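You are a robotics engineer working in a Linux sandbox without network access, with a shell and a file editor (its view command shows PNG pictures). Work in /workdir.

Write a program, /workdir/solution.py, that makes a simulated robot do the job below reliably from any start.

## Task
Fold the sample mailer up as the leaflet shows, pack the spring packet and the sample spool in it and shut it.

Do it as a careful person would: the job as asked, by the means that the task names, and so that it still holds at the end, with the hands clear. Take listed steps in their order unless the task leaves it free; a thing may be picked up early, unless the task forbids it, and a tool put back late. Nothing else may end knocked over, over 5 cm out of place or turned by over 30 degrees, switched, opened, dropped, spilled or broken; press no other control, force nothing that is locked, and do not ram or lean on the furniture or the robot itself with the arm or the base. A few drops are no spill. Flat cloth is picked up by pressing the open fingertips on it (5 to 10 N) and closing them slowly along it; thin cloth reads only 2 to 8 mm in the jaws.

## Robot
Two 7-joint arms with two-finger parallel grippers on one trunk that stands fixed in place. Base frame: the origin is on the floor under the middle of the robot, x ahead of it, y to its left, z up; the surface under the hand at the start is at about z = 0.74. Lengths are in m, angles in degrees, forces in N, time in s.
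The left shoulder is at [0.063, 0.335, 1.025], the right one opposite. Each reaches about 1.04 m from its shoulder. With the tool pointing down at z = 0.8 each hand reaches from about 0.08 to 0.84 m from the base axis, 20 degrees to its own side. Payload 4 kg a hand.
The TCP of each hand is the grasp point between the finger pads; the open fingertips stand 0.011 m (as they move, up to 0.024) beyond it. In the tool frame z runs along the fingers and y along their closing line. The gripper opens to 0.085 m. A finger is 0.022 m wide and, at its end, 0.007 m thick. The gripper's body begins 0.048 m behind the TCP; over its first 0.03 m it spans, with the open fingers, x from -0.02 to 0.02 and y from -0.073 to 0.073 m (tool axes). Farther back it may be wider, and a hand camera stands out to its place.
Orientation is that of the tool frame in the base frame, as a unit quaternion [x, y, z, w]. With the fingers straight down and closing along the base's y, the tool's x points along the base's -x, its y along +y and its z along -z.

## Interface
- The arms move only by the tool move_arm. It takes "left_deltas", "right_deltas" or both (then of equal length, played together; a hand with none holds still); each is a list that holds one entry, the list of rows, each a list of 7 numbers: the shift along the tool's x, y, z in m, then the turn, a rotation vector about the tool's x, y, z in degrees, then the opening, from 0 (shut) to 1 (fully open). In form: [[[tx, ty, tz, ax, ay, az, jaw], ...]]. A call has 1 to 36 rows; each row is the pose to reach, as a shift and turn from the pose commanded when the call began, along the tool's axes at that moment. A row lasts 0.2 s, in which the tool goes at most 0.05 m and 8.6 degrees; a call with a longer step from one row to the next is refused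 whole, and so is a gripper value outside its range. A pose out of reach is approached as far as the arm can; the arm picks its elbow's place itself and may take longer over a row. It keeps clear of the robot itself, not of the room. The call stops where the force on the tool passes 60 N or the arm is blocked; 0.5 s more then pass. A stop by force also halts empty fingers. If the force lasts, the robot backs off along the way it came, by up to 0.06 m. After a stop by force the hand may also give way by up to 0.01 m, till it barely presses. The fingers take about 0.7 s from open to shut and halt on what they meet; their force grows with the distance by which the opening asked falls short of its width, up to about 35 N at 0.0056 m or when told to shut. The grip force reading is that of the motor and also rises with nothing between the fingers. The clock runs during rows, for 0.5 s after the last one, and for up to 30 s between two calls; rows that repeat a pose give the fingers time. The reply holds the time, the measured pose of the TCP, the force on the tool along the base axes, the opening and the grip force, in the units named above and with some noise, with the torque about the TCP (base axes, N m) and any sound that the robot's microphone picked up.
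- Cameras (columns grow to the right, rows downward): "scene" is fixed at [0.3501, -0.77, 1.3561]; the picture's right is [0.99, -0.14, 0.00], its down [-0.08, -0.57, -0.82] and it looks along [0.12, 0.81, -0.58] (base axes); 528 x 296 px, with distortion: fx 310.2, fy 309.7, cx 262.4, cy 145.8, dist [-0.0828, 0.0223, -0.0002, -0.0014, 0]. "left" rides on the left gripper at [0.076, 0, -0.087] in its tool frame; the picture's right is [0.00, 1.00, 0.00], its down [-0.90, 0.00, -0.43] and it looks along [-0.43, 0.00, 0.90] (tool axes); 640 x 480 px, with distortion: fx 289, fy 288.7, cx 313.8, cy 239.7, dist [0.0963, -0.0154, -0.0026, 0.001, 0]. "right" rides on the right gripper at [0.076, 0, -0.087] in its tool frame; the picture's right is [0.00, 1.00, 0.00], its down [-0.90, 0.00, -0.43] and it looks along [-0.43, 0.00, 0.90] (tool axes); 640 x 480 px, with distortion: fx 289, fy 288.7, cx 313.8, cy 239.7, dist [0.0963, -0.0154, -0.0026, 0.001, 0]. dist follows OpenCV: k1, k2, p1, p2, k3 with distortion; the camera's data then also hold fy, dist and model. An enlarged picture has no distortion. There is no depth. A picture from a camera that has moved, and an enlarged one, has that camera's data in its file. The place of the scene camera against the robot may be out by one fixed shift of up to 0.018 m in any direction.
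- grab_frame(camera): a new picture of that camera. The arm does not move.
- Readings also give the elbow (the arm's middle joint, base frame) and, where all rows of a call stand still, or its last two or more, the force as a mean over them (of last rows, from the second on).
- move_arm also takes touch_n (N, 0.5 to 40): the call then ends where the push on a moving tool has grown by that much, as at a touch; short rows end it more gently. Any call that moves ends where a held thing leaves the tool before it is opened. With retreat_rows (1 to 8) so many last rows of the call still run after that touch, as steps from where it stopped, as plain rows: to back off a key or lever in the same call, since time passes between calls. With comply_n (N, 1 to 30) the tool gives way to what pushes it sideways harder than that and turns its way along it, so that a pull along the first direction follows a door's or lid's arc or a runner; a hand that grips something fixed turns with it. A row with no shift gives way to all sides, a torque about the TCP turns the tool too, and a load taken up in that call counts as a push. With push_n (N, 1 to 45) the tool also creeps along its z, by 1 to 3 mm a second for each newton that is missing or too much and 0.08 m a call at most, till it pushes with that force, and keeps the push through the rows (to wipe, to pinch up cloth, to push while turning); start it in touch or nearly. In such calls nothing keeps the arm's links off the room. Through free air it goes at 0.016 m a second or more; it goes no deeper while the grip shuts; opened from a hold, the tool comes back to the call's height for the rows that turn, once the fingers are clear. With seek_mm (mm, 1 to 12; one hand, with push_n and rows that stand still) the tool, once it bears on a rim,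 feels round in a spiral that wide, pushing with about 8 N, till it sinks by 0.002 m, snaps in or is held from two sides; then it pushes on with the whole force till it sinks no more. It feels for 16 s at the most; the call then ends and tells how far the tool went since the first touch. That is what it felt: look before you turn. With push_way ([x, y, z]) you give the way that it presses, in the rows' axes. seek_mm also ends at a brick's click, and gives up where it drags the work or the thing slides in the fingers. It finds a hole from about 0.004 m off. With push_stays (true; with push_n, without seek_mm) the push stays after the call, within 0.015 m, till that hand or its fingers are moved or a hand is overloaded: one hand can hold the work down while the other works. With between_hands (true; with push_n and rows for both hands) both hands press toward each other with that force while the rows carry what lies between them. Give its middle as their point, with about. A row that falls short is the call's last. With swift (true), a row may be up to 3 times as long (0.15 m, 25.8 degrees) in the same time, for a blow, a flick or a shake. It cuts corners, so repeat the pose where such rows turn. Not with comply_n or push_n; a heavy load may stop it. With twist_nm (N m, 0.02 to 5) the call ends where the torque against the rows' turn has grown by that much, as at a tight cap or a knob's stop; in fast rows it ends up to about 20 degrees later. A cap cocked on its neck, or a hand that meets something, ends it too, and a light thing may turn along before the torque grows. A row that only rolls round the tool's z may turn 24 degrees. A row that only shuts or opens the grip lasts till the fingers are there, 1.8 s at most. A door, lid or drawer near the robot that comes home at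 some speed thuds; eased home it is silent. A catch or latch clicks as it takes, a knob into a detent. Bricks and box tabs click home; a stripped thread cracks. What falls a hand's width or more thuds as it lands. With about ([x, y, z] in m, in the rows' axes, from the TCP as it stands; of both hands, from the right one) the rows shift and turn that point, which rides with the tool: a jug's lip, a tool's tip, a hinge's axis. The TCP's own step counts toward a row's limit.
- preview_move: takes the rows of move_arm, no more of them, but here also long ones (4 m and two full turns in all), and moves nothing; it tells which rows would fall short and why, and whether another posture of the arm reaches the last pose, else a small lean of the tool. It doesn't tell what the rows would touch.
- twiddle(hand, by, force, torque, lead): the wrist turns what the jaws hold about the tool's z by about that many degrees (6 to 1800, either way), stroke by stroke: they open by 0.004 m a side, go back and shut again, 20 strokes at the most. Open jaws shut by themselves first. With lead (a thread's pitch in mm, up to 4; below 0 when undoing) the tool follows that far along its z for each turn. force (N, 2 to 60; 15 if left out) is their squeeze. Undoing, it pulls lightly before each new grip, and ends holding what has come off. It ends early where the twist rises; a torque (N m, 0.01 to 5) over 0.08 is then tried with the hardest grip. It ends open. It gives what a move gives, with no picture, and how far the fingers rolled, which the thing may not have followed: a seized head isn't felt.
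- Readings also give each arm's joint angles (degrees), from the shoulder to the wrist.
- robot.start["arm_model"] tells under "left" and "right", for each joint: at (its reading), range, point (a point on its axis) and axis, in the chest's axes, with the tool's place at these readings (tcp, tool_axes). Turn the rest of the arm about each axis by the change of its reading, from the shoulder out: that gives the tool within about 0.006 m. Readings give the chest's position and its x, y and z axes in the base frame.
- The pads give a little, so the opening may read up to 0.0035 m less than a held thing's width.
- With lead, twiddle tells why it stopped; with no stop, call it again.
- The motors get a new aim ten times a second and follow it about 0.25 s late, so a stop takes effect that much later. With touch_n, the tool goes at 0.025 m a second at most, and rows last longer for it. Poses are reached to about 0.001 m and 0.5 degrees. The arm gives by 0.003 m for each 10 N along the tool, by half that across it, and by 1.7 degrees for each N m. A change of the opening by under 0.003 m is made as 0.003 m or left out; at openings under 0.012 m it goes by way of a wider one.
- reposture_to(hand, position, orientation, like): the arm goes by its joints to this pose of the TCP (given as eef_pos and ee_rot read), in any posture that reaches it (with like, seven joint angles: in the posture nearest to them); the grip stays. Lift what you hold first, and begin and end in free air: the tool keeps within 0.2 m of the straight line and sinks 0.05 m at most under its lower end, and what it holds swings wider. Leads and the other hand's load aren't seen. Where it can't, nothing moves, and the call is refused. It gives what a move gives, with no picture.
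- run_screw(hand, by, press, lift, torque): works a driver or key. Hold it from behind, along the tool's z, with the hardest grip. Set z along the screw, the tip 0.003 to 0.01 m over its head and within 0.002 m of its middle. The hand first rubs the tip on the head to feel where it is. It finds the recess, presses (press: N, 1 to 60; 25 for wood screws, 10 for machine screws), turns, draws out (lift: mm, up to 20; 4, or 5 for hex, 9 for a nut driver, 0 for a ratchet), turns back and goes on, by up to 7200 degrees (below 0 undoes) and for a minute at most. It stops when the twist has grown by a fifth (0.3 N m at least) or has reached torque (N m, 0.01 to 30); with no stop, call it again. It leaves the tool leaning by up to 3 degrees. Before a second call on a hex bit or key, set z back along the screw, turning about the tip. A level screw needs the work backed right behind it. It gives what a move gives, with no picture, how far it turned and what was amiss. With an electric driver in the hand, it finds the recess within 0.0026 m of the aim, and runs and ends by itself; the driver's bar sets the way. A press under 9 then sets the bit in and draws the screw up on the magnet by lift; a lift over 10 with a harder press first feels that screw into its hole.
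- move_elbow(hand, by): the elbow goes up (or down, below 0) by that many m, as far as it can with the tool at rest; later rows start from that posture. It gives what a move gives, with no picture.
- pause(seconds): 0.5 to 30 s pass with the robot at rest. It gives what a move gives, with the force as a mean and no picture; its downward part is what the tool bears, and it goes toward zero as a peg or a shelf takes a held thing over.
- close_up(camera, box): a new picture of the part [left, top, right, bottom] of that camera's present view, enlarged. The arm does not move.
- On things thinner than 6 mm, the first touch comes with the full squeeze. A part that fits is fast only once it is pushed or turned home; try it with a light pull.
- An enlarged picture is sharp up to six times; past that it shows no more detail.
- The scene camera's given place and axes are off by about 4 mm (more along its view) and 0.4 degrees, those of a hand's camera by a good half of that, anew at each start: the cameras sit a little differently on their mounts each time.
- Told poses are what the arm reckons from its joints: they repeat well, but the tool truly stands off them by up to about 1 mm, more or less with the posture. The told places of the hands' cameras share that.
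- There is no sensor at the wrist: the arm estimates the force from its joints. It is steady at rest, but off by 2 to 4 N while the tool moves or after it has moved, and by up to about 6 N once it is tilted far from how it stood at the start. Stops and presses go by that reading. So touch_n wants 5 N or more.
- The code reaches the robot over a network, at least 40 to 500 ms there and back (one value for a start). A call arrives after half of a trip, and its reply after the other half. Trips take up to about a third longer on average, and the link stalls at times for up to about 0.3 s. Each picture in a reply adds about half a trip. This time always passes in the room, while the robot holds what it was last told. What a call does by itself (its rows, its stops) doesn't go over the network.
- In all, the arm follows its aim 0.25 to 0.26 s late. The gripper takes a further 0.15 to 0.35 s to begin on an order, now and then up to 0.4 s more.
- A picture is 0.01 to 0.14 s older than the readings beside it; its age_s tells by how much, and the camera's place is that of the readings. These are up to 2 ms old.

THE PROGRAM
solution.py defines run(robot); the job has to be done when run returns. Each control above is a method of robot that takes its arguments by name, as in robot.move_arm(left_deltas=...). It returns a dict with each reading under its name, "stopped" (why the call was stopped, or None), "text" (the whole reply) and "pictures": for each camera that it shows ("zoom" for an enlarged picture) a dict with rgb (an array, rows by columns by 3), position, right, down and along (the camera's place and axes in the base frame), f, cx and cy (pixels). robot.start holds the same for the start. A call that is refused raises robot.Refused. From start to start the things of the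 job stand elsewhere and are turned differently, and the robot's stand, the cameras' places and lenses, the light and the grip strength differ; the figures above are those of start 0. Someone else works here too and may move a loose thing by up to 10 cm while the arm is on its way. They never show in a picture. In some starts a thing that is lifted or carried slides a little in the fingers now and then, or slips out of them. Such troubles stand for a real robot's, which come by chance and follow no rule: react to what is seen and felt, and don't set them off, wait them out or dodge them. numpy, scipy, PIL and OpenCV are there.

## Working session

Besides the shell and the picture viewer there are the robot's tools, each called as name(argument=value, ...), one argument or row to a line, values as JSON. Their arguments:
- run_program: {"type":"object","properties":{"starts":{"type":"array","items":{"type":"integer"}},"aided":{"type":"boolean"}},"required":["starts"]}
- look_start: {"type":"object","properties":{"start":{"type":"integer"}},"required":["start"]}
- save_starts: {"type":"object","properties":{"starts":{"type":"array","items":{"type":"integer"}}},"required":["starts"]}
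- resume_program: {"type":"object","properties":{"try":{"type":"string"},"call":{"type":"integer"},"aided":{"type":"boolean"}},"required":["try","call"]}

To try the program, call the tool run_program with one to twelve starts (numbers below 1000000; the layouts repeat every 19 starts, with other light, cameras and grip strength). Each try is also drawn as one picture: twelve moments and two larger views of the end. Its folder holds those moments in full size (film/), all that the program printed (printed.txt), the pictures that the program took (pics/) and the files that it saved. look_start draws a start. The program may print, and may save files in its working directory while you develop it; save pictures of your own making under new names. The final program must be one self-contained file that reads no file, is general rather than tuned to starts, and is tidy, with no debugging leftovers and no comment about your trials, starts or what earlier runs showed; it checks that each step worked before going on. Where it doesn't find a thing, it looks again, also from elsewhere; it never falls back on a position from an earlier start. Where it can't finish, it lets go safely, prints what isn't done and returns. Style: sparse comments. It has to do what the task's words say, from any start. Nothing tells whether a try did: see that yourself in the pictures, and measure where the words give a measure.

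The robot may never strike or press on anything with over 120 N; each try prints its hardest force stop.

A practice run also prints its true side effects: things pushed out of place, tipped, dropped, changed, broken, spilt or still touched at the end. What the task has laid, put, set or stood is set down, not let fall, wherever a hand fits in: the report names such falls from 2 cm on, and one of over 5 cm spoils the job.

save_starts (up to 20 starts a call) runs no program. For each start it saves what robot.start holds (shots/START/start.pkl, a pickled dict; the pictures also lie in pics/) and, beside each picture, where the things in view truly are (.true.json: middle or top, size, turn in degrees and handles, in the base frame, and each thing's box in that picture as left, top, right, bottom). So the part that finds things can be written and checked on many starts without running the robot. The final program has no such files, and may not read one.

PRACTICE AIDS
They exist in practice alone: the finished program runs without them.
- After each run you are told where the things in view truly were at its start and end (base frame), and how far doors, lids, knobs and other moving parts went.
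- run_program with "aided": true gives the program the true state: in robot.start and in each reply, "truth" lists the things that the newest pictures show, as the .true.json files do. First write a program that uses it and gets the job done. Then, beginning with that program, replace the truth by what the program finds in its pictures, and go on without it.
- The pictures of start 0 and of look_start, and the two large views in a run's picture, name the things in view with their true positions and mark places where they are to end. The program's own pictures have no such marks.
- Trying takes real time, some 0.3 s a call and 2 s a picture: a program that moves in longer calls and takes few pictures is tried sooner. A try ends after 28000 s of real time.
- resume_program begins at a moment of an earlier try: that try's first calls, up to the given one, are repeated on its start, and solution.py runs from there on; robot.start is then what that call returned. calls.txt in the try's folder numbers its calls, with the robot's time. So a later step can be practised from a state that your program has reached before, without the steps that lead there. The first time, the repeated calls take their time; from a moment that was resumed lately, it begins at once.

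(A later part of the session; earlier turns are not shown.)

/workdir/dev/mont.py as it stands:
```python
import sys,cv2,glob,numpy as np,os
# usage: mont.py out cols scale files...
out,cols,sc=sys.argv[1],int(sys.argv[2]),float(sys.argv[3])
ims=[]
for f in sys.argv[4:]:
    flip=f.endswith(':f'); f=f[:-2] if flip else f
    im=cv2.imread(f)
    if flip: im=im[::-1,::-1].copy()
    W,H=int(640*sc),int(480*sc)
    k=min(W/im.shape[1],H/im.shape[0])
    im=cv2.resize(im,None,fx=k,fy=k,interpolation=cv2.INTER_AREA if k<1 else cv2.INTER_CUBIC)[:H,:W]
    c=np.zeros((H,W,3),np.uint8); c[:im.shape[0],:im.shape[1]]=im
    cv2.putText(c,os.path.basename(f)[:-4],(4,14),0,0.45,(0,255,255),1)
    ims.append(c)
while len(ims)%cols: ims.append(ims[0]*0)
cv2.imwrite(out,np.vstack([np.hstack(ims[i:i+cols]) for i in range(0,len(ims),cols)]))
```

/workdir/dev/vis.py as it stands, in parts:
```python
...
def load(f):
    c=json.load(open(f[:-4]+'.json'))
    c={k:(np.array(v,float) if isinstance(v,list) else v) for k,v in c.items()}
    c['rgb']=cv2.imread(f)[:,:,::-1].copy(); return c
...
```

resume_program(
  try="015_start1",
  call=7,
  aided=true,
)

```text
start 1: the program ran to its end; ended at 75 s after 19 calls; force stops 0; side effects: sm box is still touched; picture: runs/016_start1/film.png
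truly, at the start (base frame, m): sample mailer middle [0.507, -0.047, 0.741], turned -88.0 degrees; spring packet middle [0.376, -0.285, 0.749], turned 62.0 degrees; sample mailer inside top [0.511, -0.047, 0.743], turned -88.0 degrees; sample spool middle [0.579, 0.328, 0.749], turned -118.0 degrees; sample mailer right outer wall middle [0.511, -0.172, 0.741], turned to -0.0 degrees (shut 90.0, open 0.0); sample mailer right wall top middle [0.512, -0.207, 0.741], turned to 0.0 degrees (shut 90.0, open 0.0); sample mailer right inner wall middle [0.513, -0.241, 0.741], turned to 0.0 degrees (shut 90.0, open 0.0); sample mailer left inner wall middle [0.502, 0.147, 0.741], turned to 0.0 degrees (shut 90.0, open 0.0); sample mailer right front ear middle [0.424, -0.164, 0.741], turned to -0.0 degrees (shut 90.0, open 0.0); sample mailer right back ear middle [0.597, -0.159, 0.741], turned to 0.0 degrees (shut 90.0, open 0.0); sample mailer left wall top middle [0.503, 0.113, 0.741], turned to 0.0 degrees (shut 90.0, open 0.0); sample mailer left outer wall middle [0.504, 0.078, 0.741], turned to -0.0 degrees (shut 90.0, open 0.0); sample mailer front wall middle [0.42, -0.049, 0.741], turned to 0.0 degrees (shut 90.0, open 0.0); sample mailer back wall middle [0.595, -0.044, 0.741], turned to -0.0 degrees (shut 90.0, open 0.0); sample mailer left front ear middle [0.417, 0.065, 0.741], turned to -0.0 degrees (shut 90.0, open 0.0); sample mailer left back ear middle [0.591, 0.071, 0.741], turned to 0.0 degrees (shut 90.0, open 0.0)
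truly, at the end (base frame, m): sample mailer middle [0.381, -0.049, 0.741], turned -89.0 degrees; spring packet middle [0.325, -0.302, 0.749], turned 116.0 degrees; sample mailer inside top [0.385, -0.049, 0.743], turned -89.0 degrees; sample spool middle [0.579, 0.328, 0.749], turned -118.0 degrees; sample mailer front wall middle [0.316, -0.051, 0.771], turned to 73.3 degrees (shut 90.0, open 0.0); sample mailer back wall middle [0.47, -0.047, 0.742], turned to 0.0 degrees (shut 90.0, open 0.0); sample mailer left front ear middle [0.313, 0.064, 0.77], turned to -1.3 degrees (shut 90.0, open 0.0); sample mailer left back ear middle [0.465, 0.068, 0.742], turned to 0.1 degrees (shut 90.0, open 0.0); sample mailer left outer wall middle [0.378, 0.076, 0.742], turned to 0.0 degrees (shut 90.0, open 0.0); sample mailer left wall top middle [0.377, 0.111, 0.742], turned to -0.0 degrees (shut 90.0, open 0.0); sample mailer lid middle [0.556, -0.045, 0.742], turned to -0.0 degrees (shut 90.0, open 0.0); sample mailer left lid wing middle [0.553, 0.061, 0.742], turned to 0.0 degrees (shut 90.0, open 0.0); sample mailer right front ear middle [0.319, -0.166, 0.77], turned to -1.3 degrees (shut 90.0, open 0.0); sample mailer right back ear middle [0.471, -0.162, 0.742], turned to 0.0 degrees (shut 90.0, open 0.0); sample mailer left inner wall middle [0.376, 0.145, 0.742], turned to 0.0 degrees (shut 90.0, open 0.0); sample mailer right outer wall middle [0.385, -0.174, 0.742], turned to 0.0 degrees (shut 90.0, open 0.0)
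truly, parts that move: sample mailer right outer wall turns from 90 (shut) to 0 (open) degrees: -0 at the start, -0 to 0.6 on the way, 0 at the end; sample mailer right wall top turns from 90 (shut) to 0 (open) degrees: 0 at the start, 0 to 0 on the way, -0 at the end; sample mailer right inner wall turns from 90 (shut) to 0 (open) degrees: 0 at the start, 0 to 0 on the way, 0 at the end; sample mailer left inner wall turns from 90 (shut) to 0 (open) degrees: 0 at the start, 0 to 0 on the way, 0 at the end; sample mailer right front ear turns from 90 (shut) to 0 (open) degrees: -0 at the start, -14.1 to -0 on the way, -1.3 at the end; sample mailer right back ear turns from 90 (shut) to 0 (open) degrees: 0 at the start, 0 to 0 on the way, 0 at the end; sample mailer left wall top turns from 90 (shut) to 0 (open) degrees: 0 at the start, 0 to 0 on the way, -0 at the end; sample mailer left outer wall turns from 90 (shut) to 0 (open) degrees: -0 at the start, -0 to 0.6 on the way, 0 at the end
under t=29.2  ([0.379, -0.049, 0.741], -88.0, 0) FL [-2.7, 3.5, 32.6] FR [0.4, -3.0, 0.6]
[60.2, 50.4, -33.2, 131.9, 93.4, 54.3, -172.3]
push -112 -15 t=30.9 F=3.4 ([0.381, -0.049, 0.741], -88.0, 0) FL [-0.5, 2.7, 31.3] FR [-9.8, -1.7, 2.3]
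push -112 -5 t=32.6 F=12.4 ([0.381, -0.049, 0.742], -88.0, 0) FL [-0.5, 2.7, 31.2] FR [-6.3, -2.5, -0.5]
push -112 0 t=34.0 F=14.8 B=0.9 ([0.381, -0.049, 0.742], -88.0, 1) FL [-0.4, 2.9, 31.6] FR [-5.8, -4.0, -1.8]
push -112 8 t=35.5 F=14.8 B=3.4 lO=0.6 rO=0.6 ([0.381, -0.049, 0.745], -88.0, 3) FL [-0.6, 3.0, 33.1] FR [-5.5, -1.8, -4.0]
push -100 8 t=37.2 F=33.9 lO=0.6 rO=0.6 ([0.381, -0.049, 0.741], -88.0, 0) FL [0.5, 2.0, 31.1] FR [-4.9, -1.8, 0.2]
push -85 8 t=38.9 F=46.9 lO=0.6 rO=0.6 ([0.381, -0.049, 0.741], -88.0, 0) FL [0.5, 2.1, 31.0] FR [-5.9, -0.7, 0.3]
push -125 8 t=41.0 F=21.2 lO=0.6 rO=0.6 ([0.381, -0.049, 0.741], -88.0, 0) FL [0.5, 1.9, 31.2] FR [0.7, -2.8, 0.2]
push -85 10 t=43.0 F=48.5 lO=0.6 rO=0.6 ([0.381, -0.049, 0.741], -88.0, 0) FL [0.5, 2.1, 31.2] FR [-6.0, -3.7, -0.4]
push -69 40 t=45.4 F=87.7 lO=0.6 rO=0.6 ([0.381, -0.049, 0.741], -88.0, 0) FL [0.5, 1.9, 31.1] FR [-2.6, -1.5, 2.2]
push -110 10 t=47.8 F=43.7 lO=0.6 rO=0.6 ([0.381, -0.049, 0.741], -88.0, 0) FL [0.6, 1.8, 31.3] FR [-0.7, -1.8, 2.5]
push -69 40 t=50.4 F=87.6 lO=0.6 rO=0.6 ([0.381, -0.049, 0.741], -88.0, 0) FL [0.4, 2.0, 31.3] FR [-2.0, -1.6, 0.3]
push -45 40 t=52.1 F=117.3 lO=0.6 rO=0.6 ([0.381, -0.049, 0.741], -88.0, 0) FL [0.6, 1.7, 31.2] FR [-3.8, -1.5, 0.8]
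push -100 25 t=54.0 F=60.1 lO=0.6 rO=0.6 ([0.381, -0.049, 0.741], -88.0, 0) FL [0.6, 2.0, 31.3] FR [-0.2, -1.0, 1.2]
push -69 40 t=55.7 F=88.2 lO=0.6 rO=0.6 ([0.381, -0.049, 0.741], -88.0, 0) FL [0.6, 1.8, 31.2] FR [0.1, -1.0, 1.2]
push -22 30 t=57.6 F=142.0 lfe=-14.1 rfe=-14.1 ([0.382, -0.049, 0.741], -89.0, 0) FL [1.1, 1.7, 31.0] FR [-10.3, -1.3, 7.6]
push -100 35 t=59.7 F=73.3 lfe=-1.3 rfe=-1.3 ([0.382, -0.049, 0.741], -89.0, 0) FL [0.9, 1.6, 31.2] FR [-0.4, -0.6, 3.4]
  wait t=63.6 F=73.3 lfe=-1.3 rfe=-1.3 ([0.382, -0.049, 0.741], -89.0, 0) FL [0.8, 1.6, 31.1] FR [-0.4, -0.7, 3.3]
  wait t=74.5 F=73.3 lfe=-1.3 rfe=-1.3 ([0.381, -0.049, 0.741], -89.0, 0) FL [1.0, 1.5, 31.0] FR [-0.2, -0.8, 3.3]
```

```bash
cd /workdir
for g in osmesa egl; do MUJOCO_GL=$g timeout 60 python3 -c "
import mujoco
m=mujoco.MjModel.from_xml_string('<mujoco><worldbody><geom size=\".1\"/></worldbody></mujoco>');d=mujoco.MjData(m)
r=mujoco.Renderer(m,200,200);mujoco.mj_forward(m,d);r.update_scene(d);print('$g ok',r.render().mean())" 2>&1 | tail -1; done
```

```text
AttributeError: 'NoneType' object has no attribute 'glGetError'
AttributeError: 'NoneType' object has no attribute 'eglQueryString'
```

```bash
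cd /workdir; ls; ls dev runs; cat dev/base.py; cat dev/kin.py; cat dev/vis.py; cat dev/e5.py
```

```text
dev
pics
runs
shots
solution.py
start0
dev:
base.py
e1.py
e2.py
e3.py
e4.py
e5.py
kin.py
mont.py
vis.py

runs:
002_start8
003_start8
004_start0
005_start1
006_start1
007_start1
008_start1
009_start1
010_start1
011_start1
012_start1
013_start1
014_start1
015_start1
016_start1
import numpy as np, cv2, time
from scipy.spatial.transform import Rotation as Rot, Slerp
np.set_printoptions(precision=4, suppress=True, linewidth=200)

def unit(v):
    v = np.asarray(v, float)
    return v / np.linalg.norm(v)

def frame(z, y):
    z = unit(z); y = np.asarray(y, float); y = unit(y - z * (y @ z))
    return np.column_stack([np.cross(y, z), y, z])

def rot(axis, deg):
    return Rot.from_rotvec(unit(axis) * np.radians(deg)).as_matrix()

class Arms:
    def __init__(self, robot):
        self.robot = robot
        self.last = robot.start
        self.cmd = {}
        for h in ('left', 'right'):
            p, R = self.pose(h)
            self.cmd[h] = (p, R, min(1, self.last[h + '_finger_gap'] / 0.085))
    def pose(self, h):
        return np.array(self.last[h + '_eef_pos']), Rot.from_quat(self.last[h + '_ee_rot']).as_matrix()
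    def play(self, paths, **kw):
        n = max(len(v) for v in paths.values())
        for i in range(0, n, 36):
            args = {}
            for h, path in paths.items():
                p0, R0, _ = self.cmd[h]
                seg = [path[min(k, len(path) - 1)] for k in range(i, min(n, i + 36))]
                args[h + '_deltas'] = [[[*map(float, R0.T @ (p - p0)), *map(float, Rot.from_matrix(R0.T @ R).as_rotvec(degrees=True)), float(j)] for p, R, j in seg]]
                self.cmd[h] = seg[-1]
            self.last = self.robot.move_arm(**args, **kw)
            if self.last['stopped']:
                print('STOPPED', self.last['stopped'])
                for h in paths:
                    self.cmd[h] = (*self.pose(h), self.cmd[h][2])
                break
        return self.last
    def line(self, a, b, step=0.04, turn=8):
        rv = Rot.from_matrix(a[1].T @ b[1]).as_rotvec()
        n = int(max(1, np.ceil(np.linalg.norm(b[0] - a[0]) / step), np.ceil(np.degrees(np.linalg.norm(rv)) / turn)))
        return [(a[0] + (b[0] - a[0]) * k / n, a[1] @ Rot.from_rotvec(rv * k / n).as_matrix(), b[2]) for k in range(1, n + 1)]
    def go(self, h, p=None, R=None, j=None, step=0.04, **kw):
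        c = self.cmd[h]
        b = (c[0] if p is None else np.array(p, float), c[1] if R is None else R, c[2] if j is None else j)
        return self.play({h: self.line(c, b, step)}, **kw)

CAM_P = np.array([0.076, 0, -0.087])
CAM_R = np.column_stack([[0, 1, 0], [-0.902, 0, -0.4316], [-0.4316, 0, 0.902]])

def cam_pose(at, target, right):
    z = unit(np.array(target, float) - at)
    x = np.asarray(right, float); x = unit(x - z * (x @ z))
    R = np.column_stack([x, np.cross(z, x), z]) @ Rot.from_matrix(CAM_R).as_matrix().T
    return np.array(at) - R @ CAM_P, R

SHORT = {'front wall':'F','back wall':'B','left front ear':'lfe','right front ear':'rfe','left back ear':'lbe','right back ear':'rbe','left outer wall':'lO','left wall top':'lT','left inner wall':'lI','right outer wall':'rO','right wall top':'rT','right inner wall':'rI','lid':'L','left lid wing':'lW','right lid wing':'rW','tuck flap':'K'}
def things(r):
    return {t['name']: t for t in r.get('truth', [])}
def show(A, tag='', r=None):
    th = things(r or A.last)
    s = ' '.join(f"{v}={th['sample mailer '+k]['now']:.1f}" for k, v in SHORT.items() if 'sample mailer '+k in th and abs(th['sample mailer '+k]['now']) > 0.5)
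    m = th.get('sample mailer')
    L = A.last
    print(f"{tag} t={L['time']}", s, (m['centre'], m['yaw'], m.get('tilt')) if m else '', 'FL', L['left_wrist_force'], 'FR', L['right_wrist_force'], *[l for l in L['text'].split('\n') if 'sound' in l or 'reach' in l or 'heard' in l])

def tip_len(j):
    return 0.011 + np.sqrt(0.0575**2 - (0.037 - (0.0854 - 0.085*j)/2)**2) - 0.044

class Box:
    def __init__(self, r):
        th = things(r)
        m = th['sample mailer']
        a = np.radians(m['yaw']); c = np.array(m['centre'][:2])
        nom = {'front wall':(0,-56.5),'back wall':(0,56.5),'left outer wall':(-93.3,0),'right outer wall':(93.3,0)}
        P=[(0,0)]; Q=[c]
        for k,v in nom.items():
            if 'sample mailer '+k in th: P.append(v); Q.append(th['sample mailer '+k]['pivot'][:2])
        flat = all(abs(t.get('now',0))<1 for t in th.values())
        if flat:
            for k,v in {'front wall':(0,-88),'back wall':(0,88),'left outer wall':(-125,0),'right outer wall':(125,0),'left wall top':(-160,0),'right wall top':(160,0),'left inner wall':(-194,0),'right inner wall':(194,0),'lid':(0,174.4),'tuck flap':(0,257.3)}.items():
                if 'sample mailer '+k in th: P.append(v); Q.append(th['sample mailer '+k]['centre'][:2])
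        P=np.array(P)/1000; Q=np.array(Q)
        if len(P)>3:
            p=(P-P.mean(0))@[1,1j]; q=(Q-Q.mean(0))@[1,1j]
            a2=np.angle((q*p.conj()).sum()); a=a+np.clip((a2-a+np.pi)%(2*np.pi)-np.pi,-0.0087,0.0087)
        self.R = rot([0,0,1], np.degrees(a))
        self.o = np.r_[Q.mean(0)-self.R[:2,:2]@P.mean(0), 0.74]
    def w(self, p): return self.o + self.R @ np.array(p, float) / 1000
    def pose(self, tip, R, j):
        R = self.R @ R
        return (self.w(tip) - R[:, 2] * tip_len(j), R, j)
    def tip(self, A, h):
        p, R = A.pose(h)
        return 1000 * self.R.T @ (p + R[:, 2] * tip_len(A.last[h+'_finger_gap']/0.085) - self.o)

def via(A, step=0.04, **kw):
    paths = {}
    for h in ('left', 'right'):
        if h in kw:
            c = A.cmd[h]; out = []
            for b in kw.pop(h):
                out += A.line(c, b, step); c = b
            paths[h] = out
    return A.play(paths, **kw)
def lean(dx, dy, deg, y):
    d = unit([dx, dy, 0]) * np.sin(np.radians(deg))
    return frame([-d[0], -d[1], -np.cos(np.radians(deg))], y)
def overview(A, robot):
    m = things(robot.start)['sample mailer']; a=np.radians(m['yaw'])
    c = np.array(m['centre']) + 0.07*np.array([-np.sin(a),np.cos(a),0])
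    A.go('left', [0.45,0.42,1.05])
    p,R = cam_pose([c[0]+0.05,c[1],1.2],[c[0]+0.12,c[1],0.74],[0,1,0])
    A.go('right', p, R)
    r = robot.grab_frame(camera='right')
    print(len(things(r)), 'things')
    return r

def hand(az, dx=1, dy=0, deg=0):
    """camera side toward azimuth az when upright, then leant toward (dx,dy) by deg"""
    a = np.radians(az)
    R = np.column_stack([[np.cos(a), np.sin(a), 0], [np.sin(a), -np.cos(a), 0], [0, 0, -1]])
    return rot([-dy, dx, 0], deg) @ R
def unwind(A):
    paths = {}
    for h, y in (('left', 0.36), ('right', -0.36)):
        q7 = A.last[h+'_joint angles'][6]
        m = A.robot.start['arm_model'][h]
        s = np.sign(m['axis'][6][2]) * np.sign(q7)
        p0 = A.cmd[h][0]
        paths[h] = [(p0 + (np.array([0.45, y, 1.05]) - p0) * k / 22, hand(s * 180 * (1 - k / 22)), 1) for k in range(1, 23)]
    A.play(paths)
def overview(A, robot):
    unwind(A)
    m = things(robot.start)['sample mailer']; a=np.radians(m['yaw'])
    c = np.array(m['centre']) + 0.07*np.array([-np.sin(a),np.cos(a),0])
    p,R = cam_pose([c[0],c[1],1.2],[c[0]-0.08,c[1],0.74],[0,-1,0])
    A.go('right', p, R)
    r = robot.grab_frame(camera='right')
    print(len(things(r)), 'things')
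    return r
class Kin:
    def __init__(self, model, chest):
        self.at = np.array(model['at']); self.lim = np.array(model['range'])
        self.pt = np.array(model['point']) + chest
        self.ax = np.array([unit(a) for a in model['axis']])
        self.tcp = np.array(model['tcp']) + chest
        self.R = Rot.from_matrix(np.array(model['tool_axes']).T).as_matrix()
        self.K = np.array([np.cross(np.eye(3), a) for a in self.ax]); self.KK = self.K @ self.K
    def fk(self, q):
        t = np.radians(q - self.at)[:, None, None]
        turns = np.eye(3) + np.sin(t) * self.K + (1 - np.cos(t)) * self.KK
        R, o = np.eye(3), np.zeros(3); P, X = np.empty((7, 3)), np.empty((7, 3))
        for i in range(7):
            P[i] = R @ self.pt[i] + o; X[i] = R @ self.ax[i]
            R = R @ turns[i]; o = P[i] - R @ self.pt[i]
        p = R @ self.tcp + o
        return p, R @ self.R, np.vstack([np.cross(X, p - P).T, X.T]), P
    def ik(self, p, R, q, n=40):
        q = np.array(q, float); mid = self.lim.mean(1); half = (self.lim[:, 1] - self.lim[:, 0]) / 2
        for i in range(n):
            p1, R1, J, _ = self.fk(q)
            e = np.r_[p - p1, Rot.from_matrix(R @ R1.T).as_rotvec()]
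            if i > 2 and np.abs(e).max() < 1e-4: break
            Ji = J.T @ np.linalg.inv(J @ J.T + 1e-4 * np.eye(6))
            u = (q - mid) / half
            d = np.degrees(Ji @ e - (np.eye(7) - Ji @ J) @ (0.1 * u ** 9))
            q = np.clip(q + d * min(1, 15 / np.abs(d).max()), self.lim[:, 0], self.lim[:, 1])
        return q, np.linalg.norm(e[:3]) * 1000 + np.degrees(np.linalg.norm(e[3:]))
import json,cv2,numpy as np
def load(f):
    c=json.load(open(f[:-4]+'.json'))
    c={k:(np.array(v,float) if isinstance(v,list) else v) for k,v in c.items()}
    c['rgb']=cv2.imread(f)[:,:,::-1].copy(); return c
def project(c,P):
    d=np.asarray(P,float)-c['position']
    z=d@c['along']; x=d@c['right']/z; y=d@c['down']/z
    if 'dist' in c:
        k1,k2,p1,p2,k3=c['dist']; r=x*x+y*y; g=1+k1*r+k2*r*r+k3*r**3
        x,y=x*g+2*p1*x*y+p2*(r+2*x*x), y*g+p1*(r+2*y*y)+2*p2*x*y
    return np.stack([c['cx']+c['f']*x,c['cy']+c.get('fy',c['f'])*y],-1)
def rect(c,o,yaw,x0,x1,y0,y1,res,z):
    a=np.radians(yaw); X,Y=np.meshgrid(np.arange(x0,x1,res),np.arange(y1,y0,-res))
    P=np.stack([o[0]+X*np.cos(a)-Y*np.sin(a),o[1]+X*np.sin(a)+Y*np.cos(a),X*0+z],-1)
    uv=project(c,P).astype(np.float32)
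    return cv2.remap(c['rgb'],uv[...,0],uv[...,1],cv2.INTER_CUBIC)
def run(robot):
    A = Arms(robot)
    B = Box(robot.start)
    RL=hand(90); RR=hand(90)
    RL2 = hand(90,-0.7,1,35); RR2=hand(90,0,-1,30)
    X=-35
    via(A, left=[B.pose([-185,70,40],RL,0),B.pose([-30,30,30],RL2,0),B.pose([-30,30,6],RL2,0),B.pose([-33,28,-10],RL2,0)], right=[B.pose([185,70,40],RR,0),B.pose([X,-140,40],RR,0),B.pose([X,-140,-15],RR2,0),B.pose([X,-122,-15],RR2,0)]); show(A,'under'); print(A.last['right_joint angles'])
    P=lambda y,z,R=RR2: B.pose([X,y,z],R,0)
    for y,z in ((-112,-15),(-112,-5),(-112,0),(-112,8),(-100,8),(-85,8),(-125,8)):
        via(A, right=[P(y,z)]*3, step=0.01); show(A,f'push {y} {z}')
    for y,z,R in ((-85,10,RR2),(-69,40,RR),(-110,10,RR2),(-69,40,RR),(-45,40,RR),(-100,25,RR),(-69,40,RR),(-22,30,RR),(-100,35,RR)):
        via(A, right=[P(y,z,R)]*3, step=0.02); show(A,f'push {y} {z}')
    A.last=robot.pause(seconds=3); show(A,'  wait')
    A.last=robot.pause(seconds=10); show(A,'  wait')
```

View /workdir/start0/pics/000_scene.png

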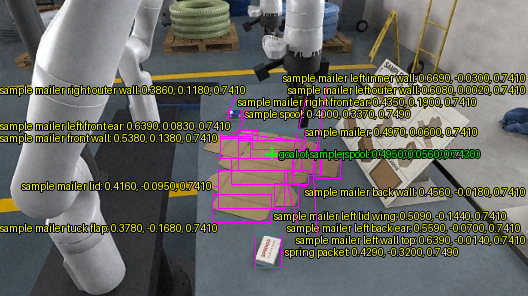

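```bash
cd /workdir; ls runs/*/pics | head -80; python3 -c "
import json
d=json.load(open('shots/1/pics/'+[f for f in __import__('os').listdir('shots/1/pics') if 'scene.true' in f][0]))
print(type(d))
for t in (d if isinstance(d,list) else d.get('things',d)):
    print(t)
"
```

```text
runs/002_start8/pics:
000_left.json
000_left.png
000_right.json
000_right.png
000_scene.json
000_scene.png
003_right.json
003_right.png
004_zoom.json
004_zoom.png
005_zoom.json
005_zoom.png
006_zoom.json
006_zoom.png
007_zoom.json
007_zoom.png
008_zoom.json
008_zoom.png
011_right.json
011_right.png
012_zoom.json
012_zoom.png
013_zoom.json
013_zoom.png
014_zoom.json
014_zoom.png
015_zoom.json
015_zoom.png

runs/003_start8/pics:
000_left.json
000_left.png
000_right.json
000_right.png
000_scene.json
000_scene.png
003_right.json
003_right.png
004_zoom.json
004_zoom.png
005_zoom.json
005_zoom.png
006_zoom.json
006_zoom.png
009_right.json
009_right.png
011_right.json
011_right.png
013_right.json
013_right.png
016_right.json
016_right.png
018_right.json
018_right.png
022_right.json
022_right.png
027_right.json
027_right.png
028_left.json
028_left.png
032_right.json
032_right.png
033_left.json
033_left.png
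036_right.json
036_right.png
037_left.json
037_left.png

runs/004_start0/pics:
000_left.json
000_left.png
000_right.json
000_right.png
000_scene.json
000_scene.png
002_zoom.json
002_zoom.png
003_zoom.json
<class 'dict'>
{'name': 'sample mailer', 'centre': [0.507, -0.047, 0.741], 'size': [0.186, 0.113, 0.003], 'yaw': -88.0, 'tilt': 0, 'foot_top_z': [0.74, 0.743], 'box': [198, 131, 262, 189]}
{'name': 'spring packet', 'centre': [0.376, -0.285, 0.749], 'size': [0.07, 0.042, 0.018], 'yaw': 62.0, 'tilt': 0, 'foot_top_z': [0.74, 0.758], 'box': [219, 229, 237, 259]}
{'name': 'sample mailer inside', 'top': [0.511, -0.047, 0.743], 'size': [0.142, 0.086], 'yaw': -88.0}
{'name': 'sample spool', 'centre': [0.579, 0.328, 0.749], 'size': [0.052, 0.052, 0.018], 'yaw': -118.0, 'tilt': 0, 'foot_top_z': [0.74, 0.758], 'box': [191, 73, 205, 86]}
{'name': 'sample mailer right outer wall', 'centre': [0.511, -0.172, 0.741], 'moves': 'turns', 'axis': [-1.0, -0.03, 0.0], 'pivot': [0.51, -0.14, 0.741], 'now': -0.0, 'shut_open': [90.0, 0.0], 'box': [228, 170, 275, 206]}
{'name': 'sample mailer right wall top', 'centre': [0.512, -0.207, 0.741], 'moves': 'turns', 'axis': [-1.0, -0.03, 0.0], 'pivot': [0.512, -0.203, 0.741], 'now': 0.0, 'shut_open': [90.0, 0.0], 'box': [240, 186, 275, 206]}
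{'name': 'sample mailer right inner wall', 'centre': [0.513, -0.241, 0.741], 'handles': [[0.514, -0.264, 0.741]], 'moves': 'turns', 'axis': [-1.0, -0.03, 0.0], 'pivot': [0.512, -0.21, 0.741], 'now': 0.0, 'shut_open': [90.0, 0.0], 'box': [242, 188, 287, 224]}
{'name': 'sample mailer left inner wall', 'centre': [0.502, 0.147, 0.741], 'handles': [[0.501, 0.17, 0.741]], 'moves': 'turns', 'axis': [1.0, 0.03, 0.0], 'pivot': [0.502, 0.116, 0.741], 'now': 0.0, 'shut_open': [90.0, 0.0], 'box': [182, 108, 218, 131]}
{'name': 'sample mailer right front ear', 'centre': [0.424, -0.164, 0.741], 'handles': [[0.429, -0.184, 0.741]], 'moves': 'turns', 'axis': [-1.0, -0.03, 0.0], 'pivot': [0.421, -0.139, 0.741], 'now': -0.0, 'shut_open': [90.0, 0.0], 'box': [208, 189, 235, 210]}
{'name': 'sample mailer right back ear', 'centre': [0.597, -0.159, 0.741], 'handles': [[0.594, -0.179, 0.741]], 'moves': 'turns', 'axis': [-1.0, -0.03, 0.0], 'pivot': [0.599, -0.134, 0.741], 'now': 0.0, 'shut_open': [90.0, 0.0], 'box': [262, 161, 284, 181]}
{'name': 'sample mailer left wall top', 'centre': [0.503, 0.113, 0.741], 'moves': 'turns', 'axis': [1.0, 0.03, 0.0], 'pivot': [0.503, 0.109, 0.741], 'now': 0.0, 'shut_open': [90.0, 0.0], 'box': [189, 118, 219, 132]}
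{'name': 'sample mailer left outer wall', 'centre': [0.504, 0.078, 0.741], 'moves': 'turns', 'axis': [1.0, 0.03, 0.0], 'pivot': [0.505, 0.046, 0.741], 'now': -0.0, 'shut_open': [90.0, 0.0], 'box': [189, 119, 230, 146]}
{'name': 'sample mailer front wall', 'centre': [0.42, -0.049, 0.741], 'moves': 'turns', 'axis': [-0.03, 1.0, 0.0], 'pivot': [0.451, -0.049, 0.741], 'now': 0.0, 'shut_open': [90.0, 0.0], 'box': [180, 146, 227, 199]}
{'name': 'sample mailer back wall', 'centre': [0.595, -0.044, 0.741], 'moves': 'turns', 'axis': [0.03, -1.0, 0.0], 'pivot': [0.564, -0.045, 0.741], 'now': -0.0, 'shut_open': [90.0, 0.0], 'box': [231, 123, 279, 170]}
{'name': 'sample mailer left front ear', 'centre': [0.417, 0.065, 0.741], 'handles': [[0.421, 0.085, 0.741]], 'moves': 'turns', 'axis': [1.0, 0.03, 0.0], 'pivot': [0.416, 0.04, 0.741], 'now': -0.0, 'shut_open': [90.0, 0.0], 'box': [177, 136, 197, 155]}
{'name': 'sample mailer left back ear', 'centre': [0.591, 0.071, 0.741], 'handles': [[0.586, 0.09, 0.741]], 'moves': 'turns', 'axis': [1.0, 0.03, 0.0], 'pivot': [0.593, 0.046, 0.741], 'now': 0.0, 'shut_open': [90.0, 0.0], 'box': [224, 116, 247, 131]}
```

```bash
cd /workdir; ls runs/004_start0/pics | grep png | tr '\n' ' '; ls pics; python3 dev/mont.py /tmp/m.png 3 0.8 runs/004_start0/pics/*zoom.png
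```

```text
000_left.png 000_right.png 000_scene.png 002_zoom.png 003_zoom.png 005_zoom.png 006_zoom.png 009_zoom.png 010_zoom.png 012_zoom.png 013_zoom.png 022_scene.png 027_scene.png a.jpg
b.jpg
leaf.png
m1.png
m2.png
```

View /tmp/m.png

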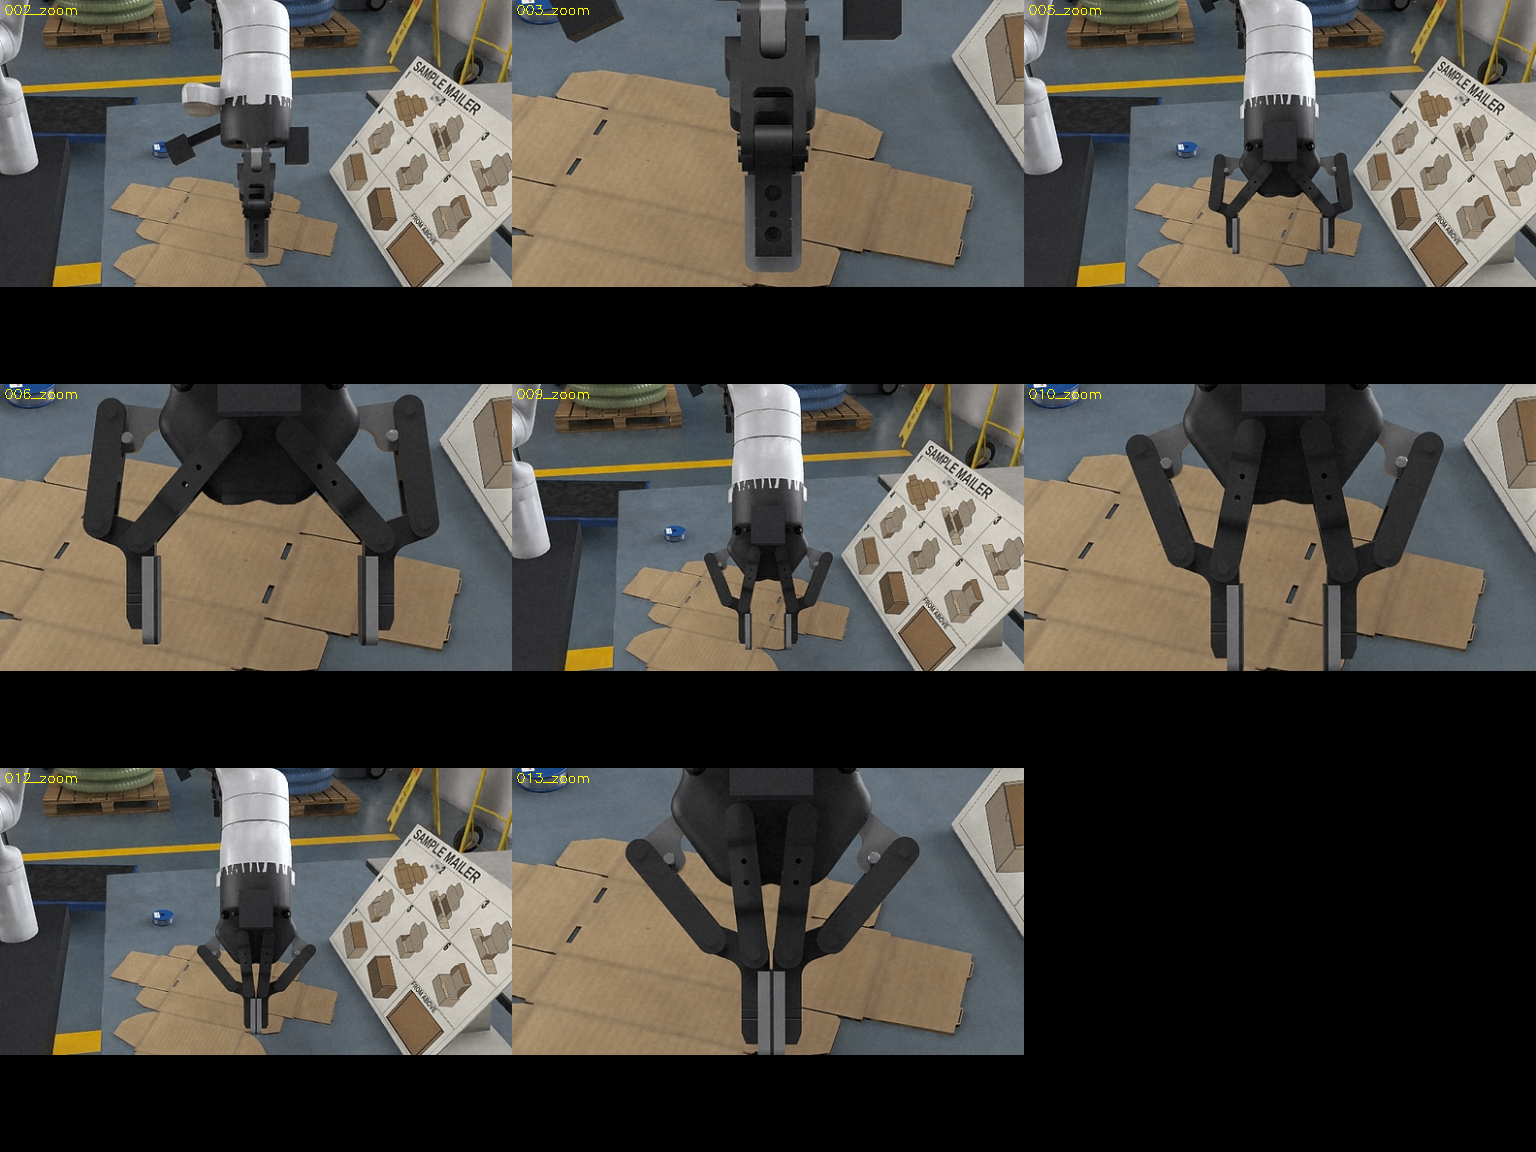

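View /workdir/pics/leaf.png

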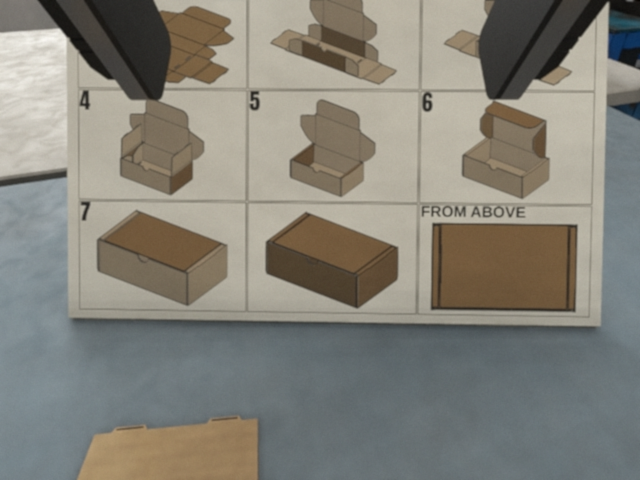

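```bash
cd /workdir; cat runs/016_start1/printed.txt | cut -c1-250; cat runs/016_start1/calls.txt | cut -c1-200 | head -40
```

```text
under t=29.2  ([0.379, -0.049, 0.741], -88.0, 0) FL [-2.7, 3.5, 32.6] FR [0.4, -3.0, 0.6]
[60.2, 50.4, -33.2, 131.9, 93.4, 54.3, -172.3]
push -112 -15 t=30.9 F=3.4 ([0.381, -0.049, 0.741], -88.0, 0) FL [-0.5, 2.7, 31.3] FR [-9.8, -1.7, 2.3]
push -112 -5 t=32.6 F=12.4 ([0.381, -0.049, 0.742], -88.0, 0) FL [-0.5, 2.7, 31.2] FR [-6.3, -2.5, -0.5]
push -112 0 t=34.0 F=14.8 B=0.9 ([0.381, -0.049, 0.742], -88.0, 1) FL [-0.4, 2.9, 31.6] FR [-5.8, -4.0, -1.8]
push -112 8 t=35.5 F=14.8 B=3.4 lO=0.6 rO=0.6 ([0.381, -0.049, 0.745], -88.0, 3) FL [-0.6, 3.0, 33.1] FR [-5.5, -1.8, -4.0]
push -100 8 t=37.2 F=33.9 lO=0.6 rO=0.6 ([0.381, -0.049, 0.741], -88.0, 0) FL [0.5, 2.0, 31.1] FR [-4.9, -1.8, 0.2]
push -85 8 t=38.9 F=46.9 lO=0.6 rO=0.6 ([0.381, -0.049, 0.741], -88.0, 0) FL [0.5, 2.1, 31.0] FR [-5.9, -0.7, 0.3]
push -125 8 t=41.0 F=21.2 lO=0.6 rO=0.6 ([0.381, -0.049, 0.741], -88.0, 0) FL [0.5, 1.9, 31.2] FR [0.7, -2.8, 0.2]
push -85 10 t=43.0 F=48.5 lO=0.6 rO=0.6 ([0.381, -0.049, 0.741], -88.0, 0) FL [0.5, 2.1, 31.2] FR [-6.0, -3.7, -0.4]
push -69 40 t=45.4 F=87.7 lO=0.6 rO=0.6 ([0.381, -0.049, 0.741], -88.0, 0) FL [0.5, 1.9, 31.1] FR [-2.6, -1.5, 2.2]
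push -110 10 t=47.8 F=43.7 lO=0.6 rO=0.6 ([0.381, -0.049, 0.741], -88.0, 0) FL [0.6, 1.8, 31.3] FR [-0.7, -1.8, 2.5]
push -69 40 t=50.4 F=87.6 lO=0.6 rO=0.6 ([0.381, -0.049, 0.741], -88.0, 0) FL [0.4, 2.0, 31.3] FR [-2.0, -1.6, 0.3]
push -45 40 t=52.1 F=117.3 lO=0.6 rO=0.6 ([0.381, -0.049, 0.741], -88.0, 0) FL [0.6, 1.7, 31.2] FR [-3.8, -1.5, 0.8]
push -100 25 t=54.0 F=60.1 lO=0.6 rO=0.6 ([0.381, -0.049, 0.741], -88.0, 0) FL [0.6, 2.0, 31.3] FR [-0.2, -1.0, 1.2]
push -69 40 t=55.7 F=88.2 lO=0.6 rO=0.6 ([0.381, -0.049, 0.741], -88.0, 0) FL [0.6, 1.8, 31.2] FR [0.1, -1.0, 1.2]
push -22 30 t=57.6 F=142.0 lfe=-14.1 rfe=-14.1 ([0.382, -0.049, 0.741], -89.0, 0) FL [1.1, 1.7, 31.0] FR [-10.3, -1.3, 7.6]
push -100 35 t=59.7 F=73.3 lfe=-1.3 rfe=-1.3 ([0.382, -0.049, 0.741], -89.0, 0) FL [0.9, 1.6, 31.2] FR [-0.4, -0.6, 3.4]
  wait t=63.6 F=73.3 lfe=-1.3 rfe=-1.3 ([0.382, -0.049, 0.741], -89.0, 0) FL [0.8, 1.6, 31.1] FR [-0.4, -0.7, 3.3]
  wait t=74.5 F=73.3 lfe=-1.3 rfe=-1.3 ([0.381, -0.049, 0.741], -89.0, 0) FL [1.0, 1.5, 31.0] FR [-0.2, -0.8, 3.3]
1 5.1 s move_arm
2 7.8 s move_arm
3 8.2 s grab_frame
4 11.7 s move_arm
5 15.7 s move_arm
6 19.5 s move_arm
7 22.4 s move_arm
8 29.2 s move_arm
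9 30.9 s move_arm
10 32.6 s move_arm
11 34.0 s move_arm
12 35.5 s move_arm
13 37.2 s move_arm
14 38.9 s move_arm
15 41.0 s move_arm
16 43.0 s move_arm
17 45.4 s move_arm
18 47.8 s move_arm
19 50.4 s move_arm
20 52.1 s move_arm
21 54.0 s move_arm
22 55.7 s move_arm
23 57.6 s move_arm
24 59.7 s move_arm
25 63.6 s pause
26 74.5 s pause
```

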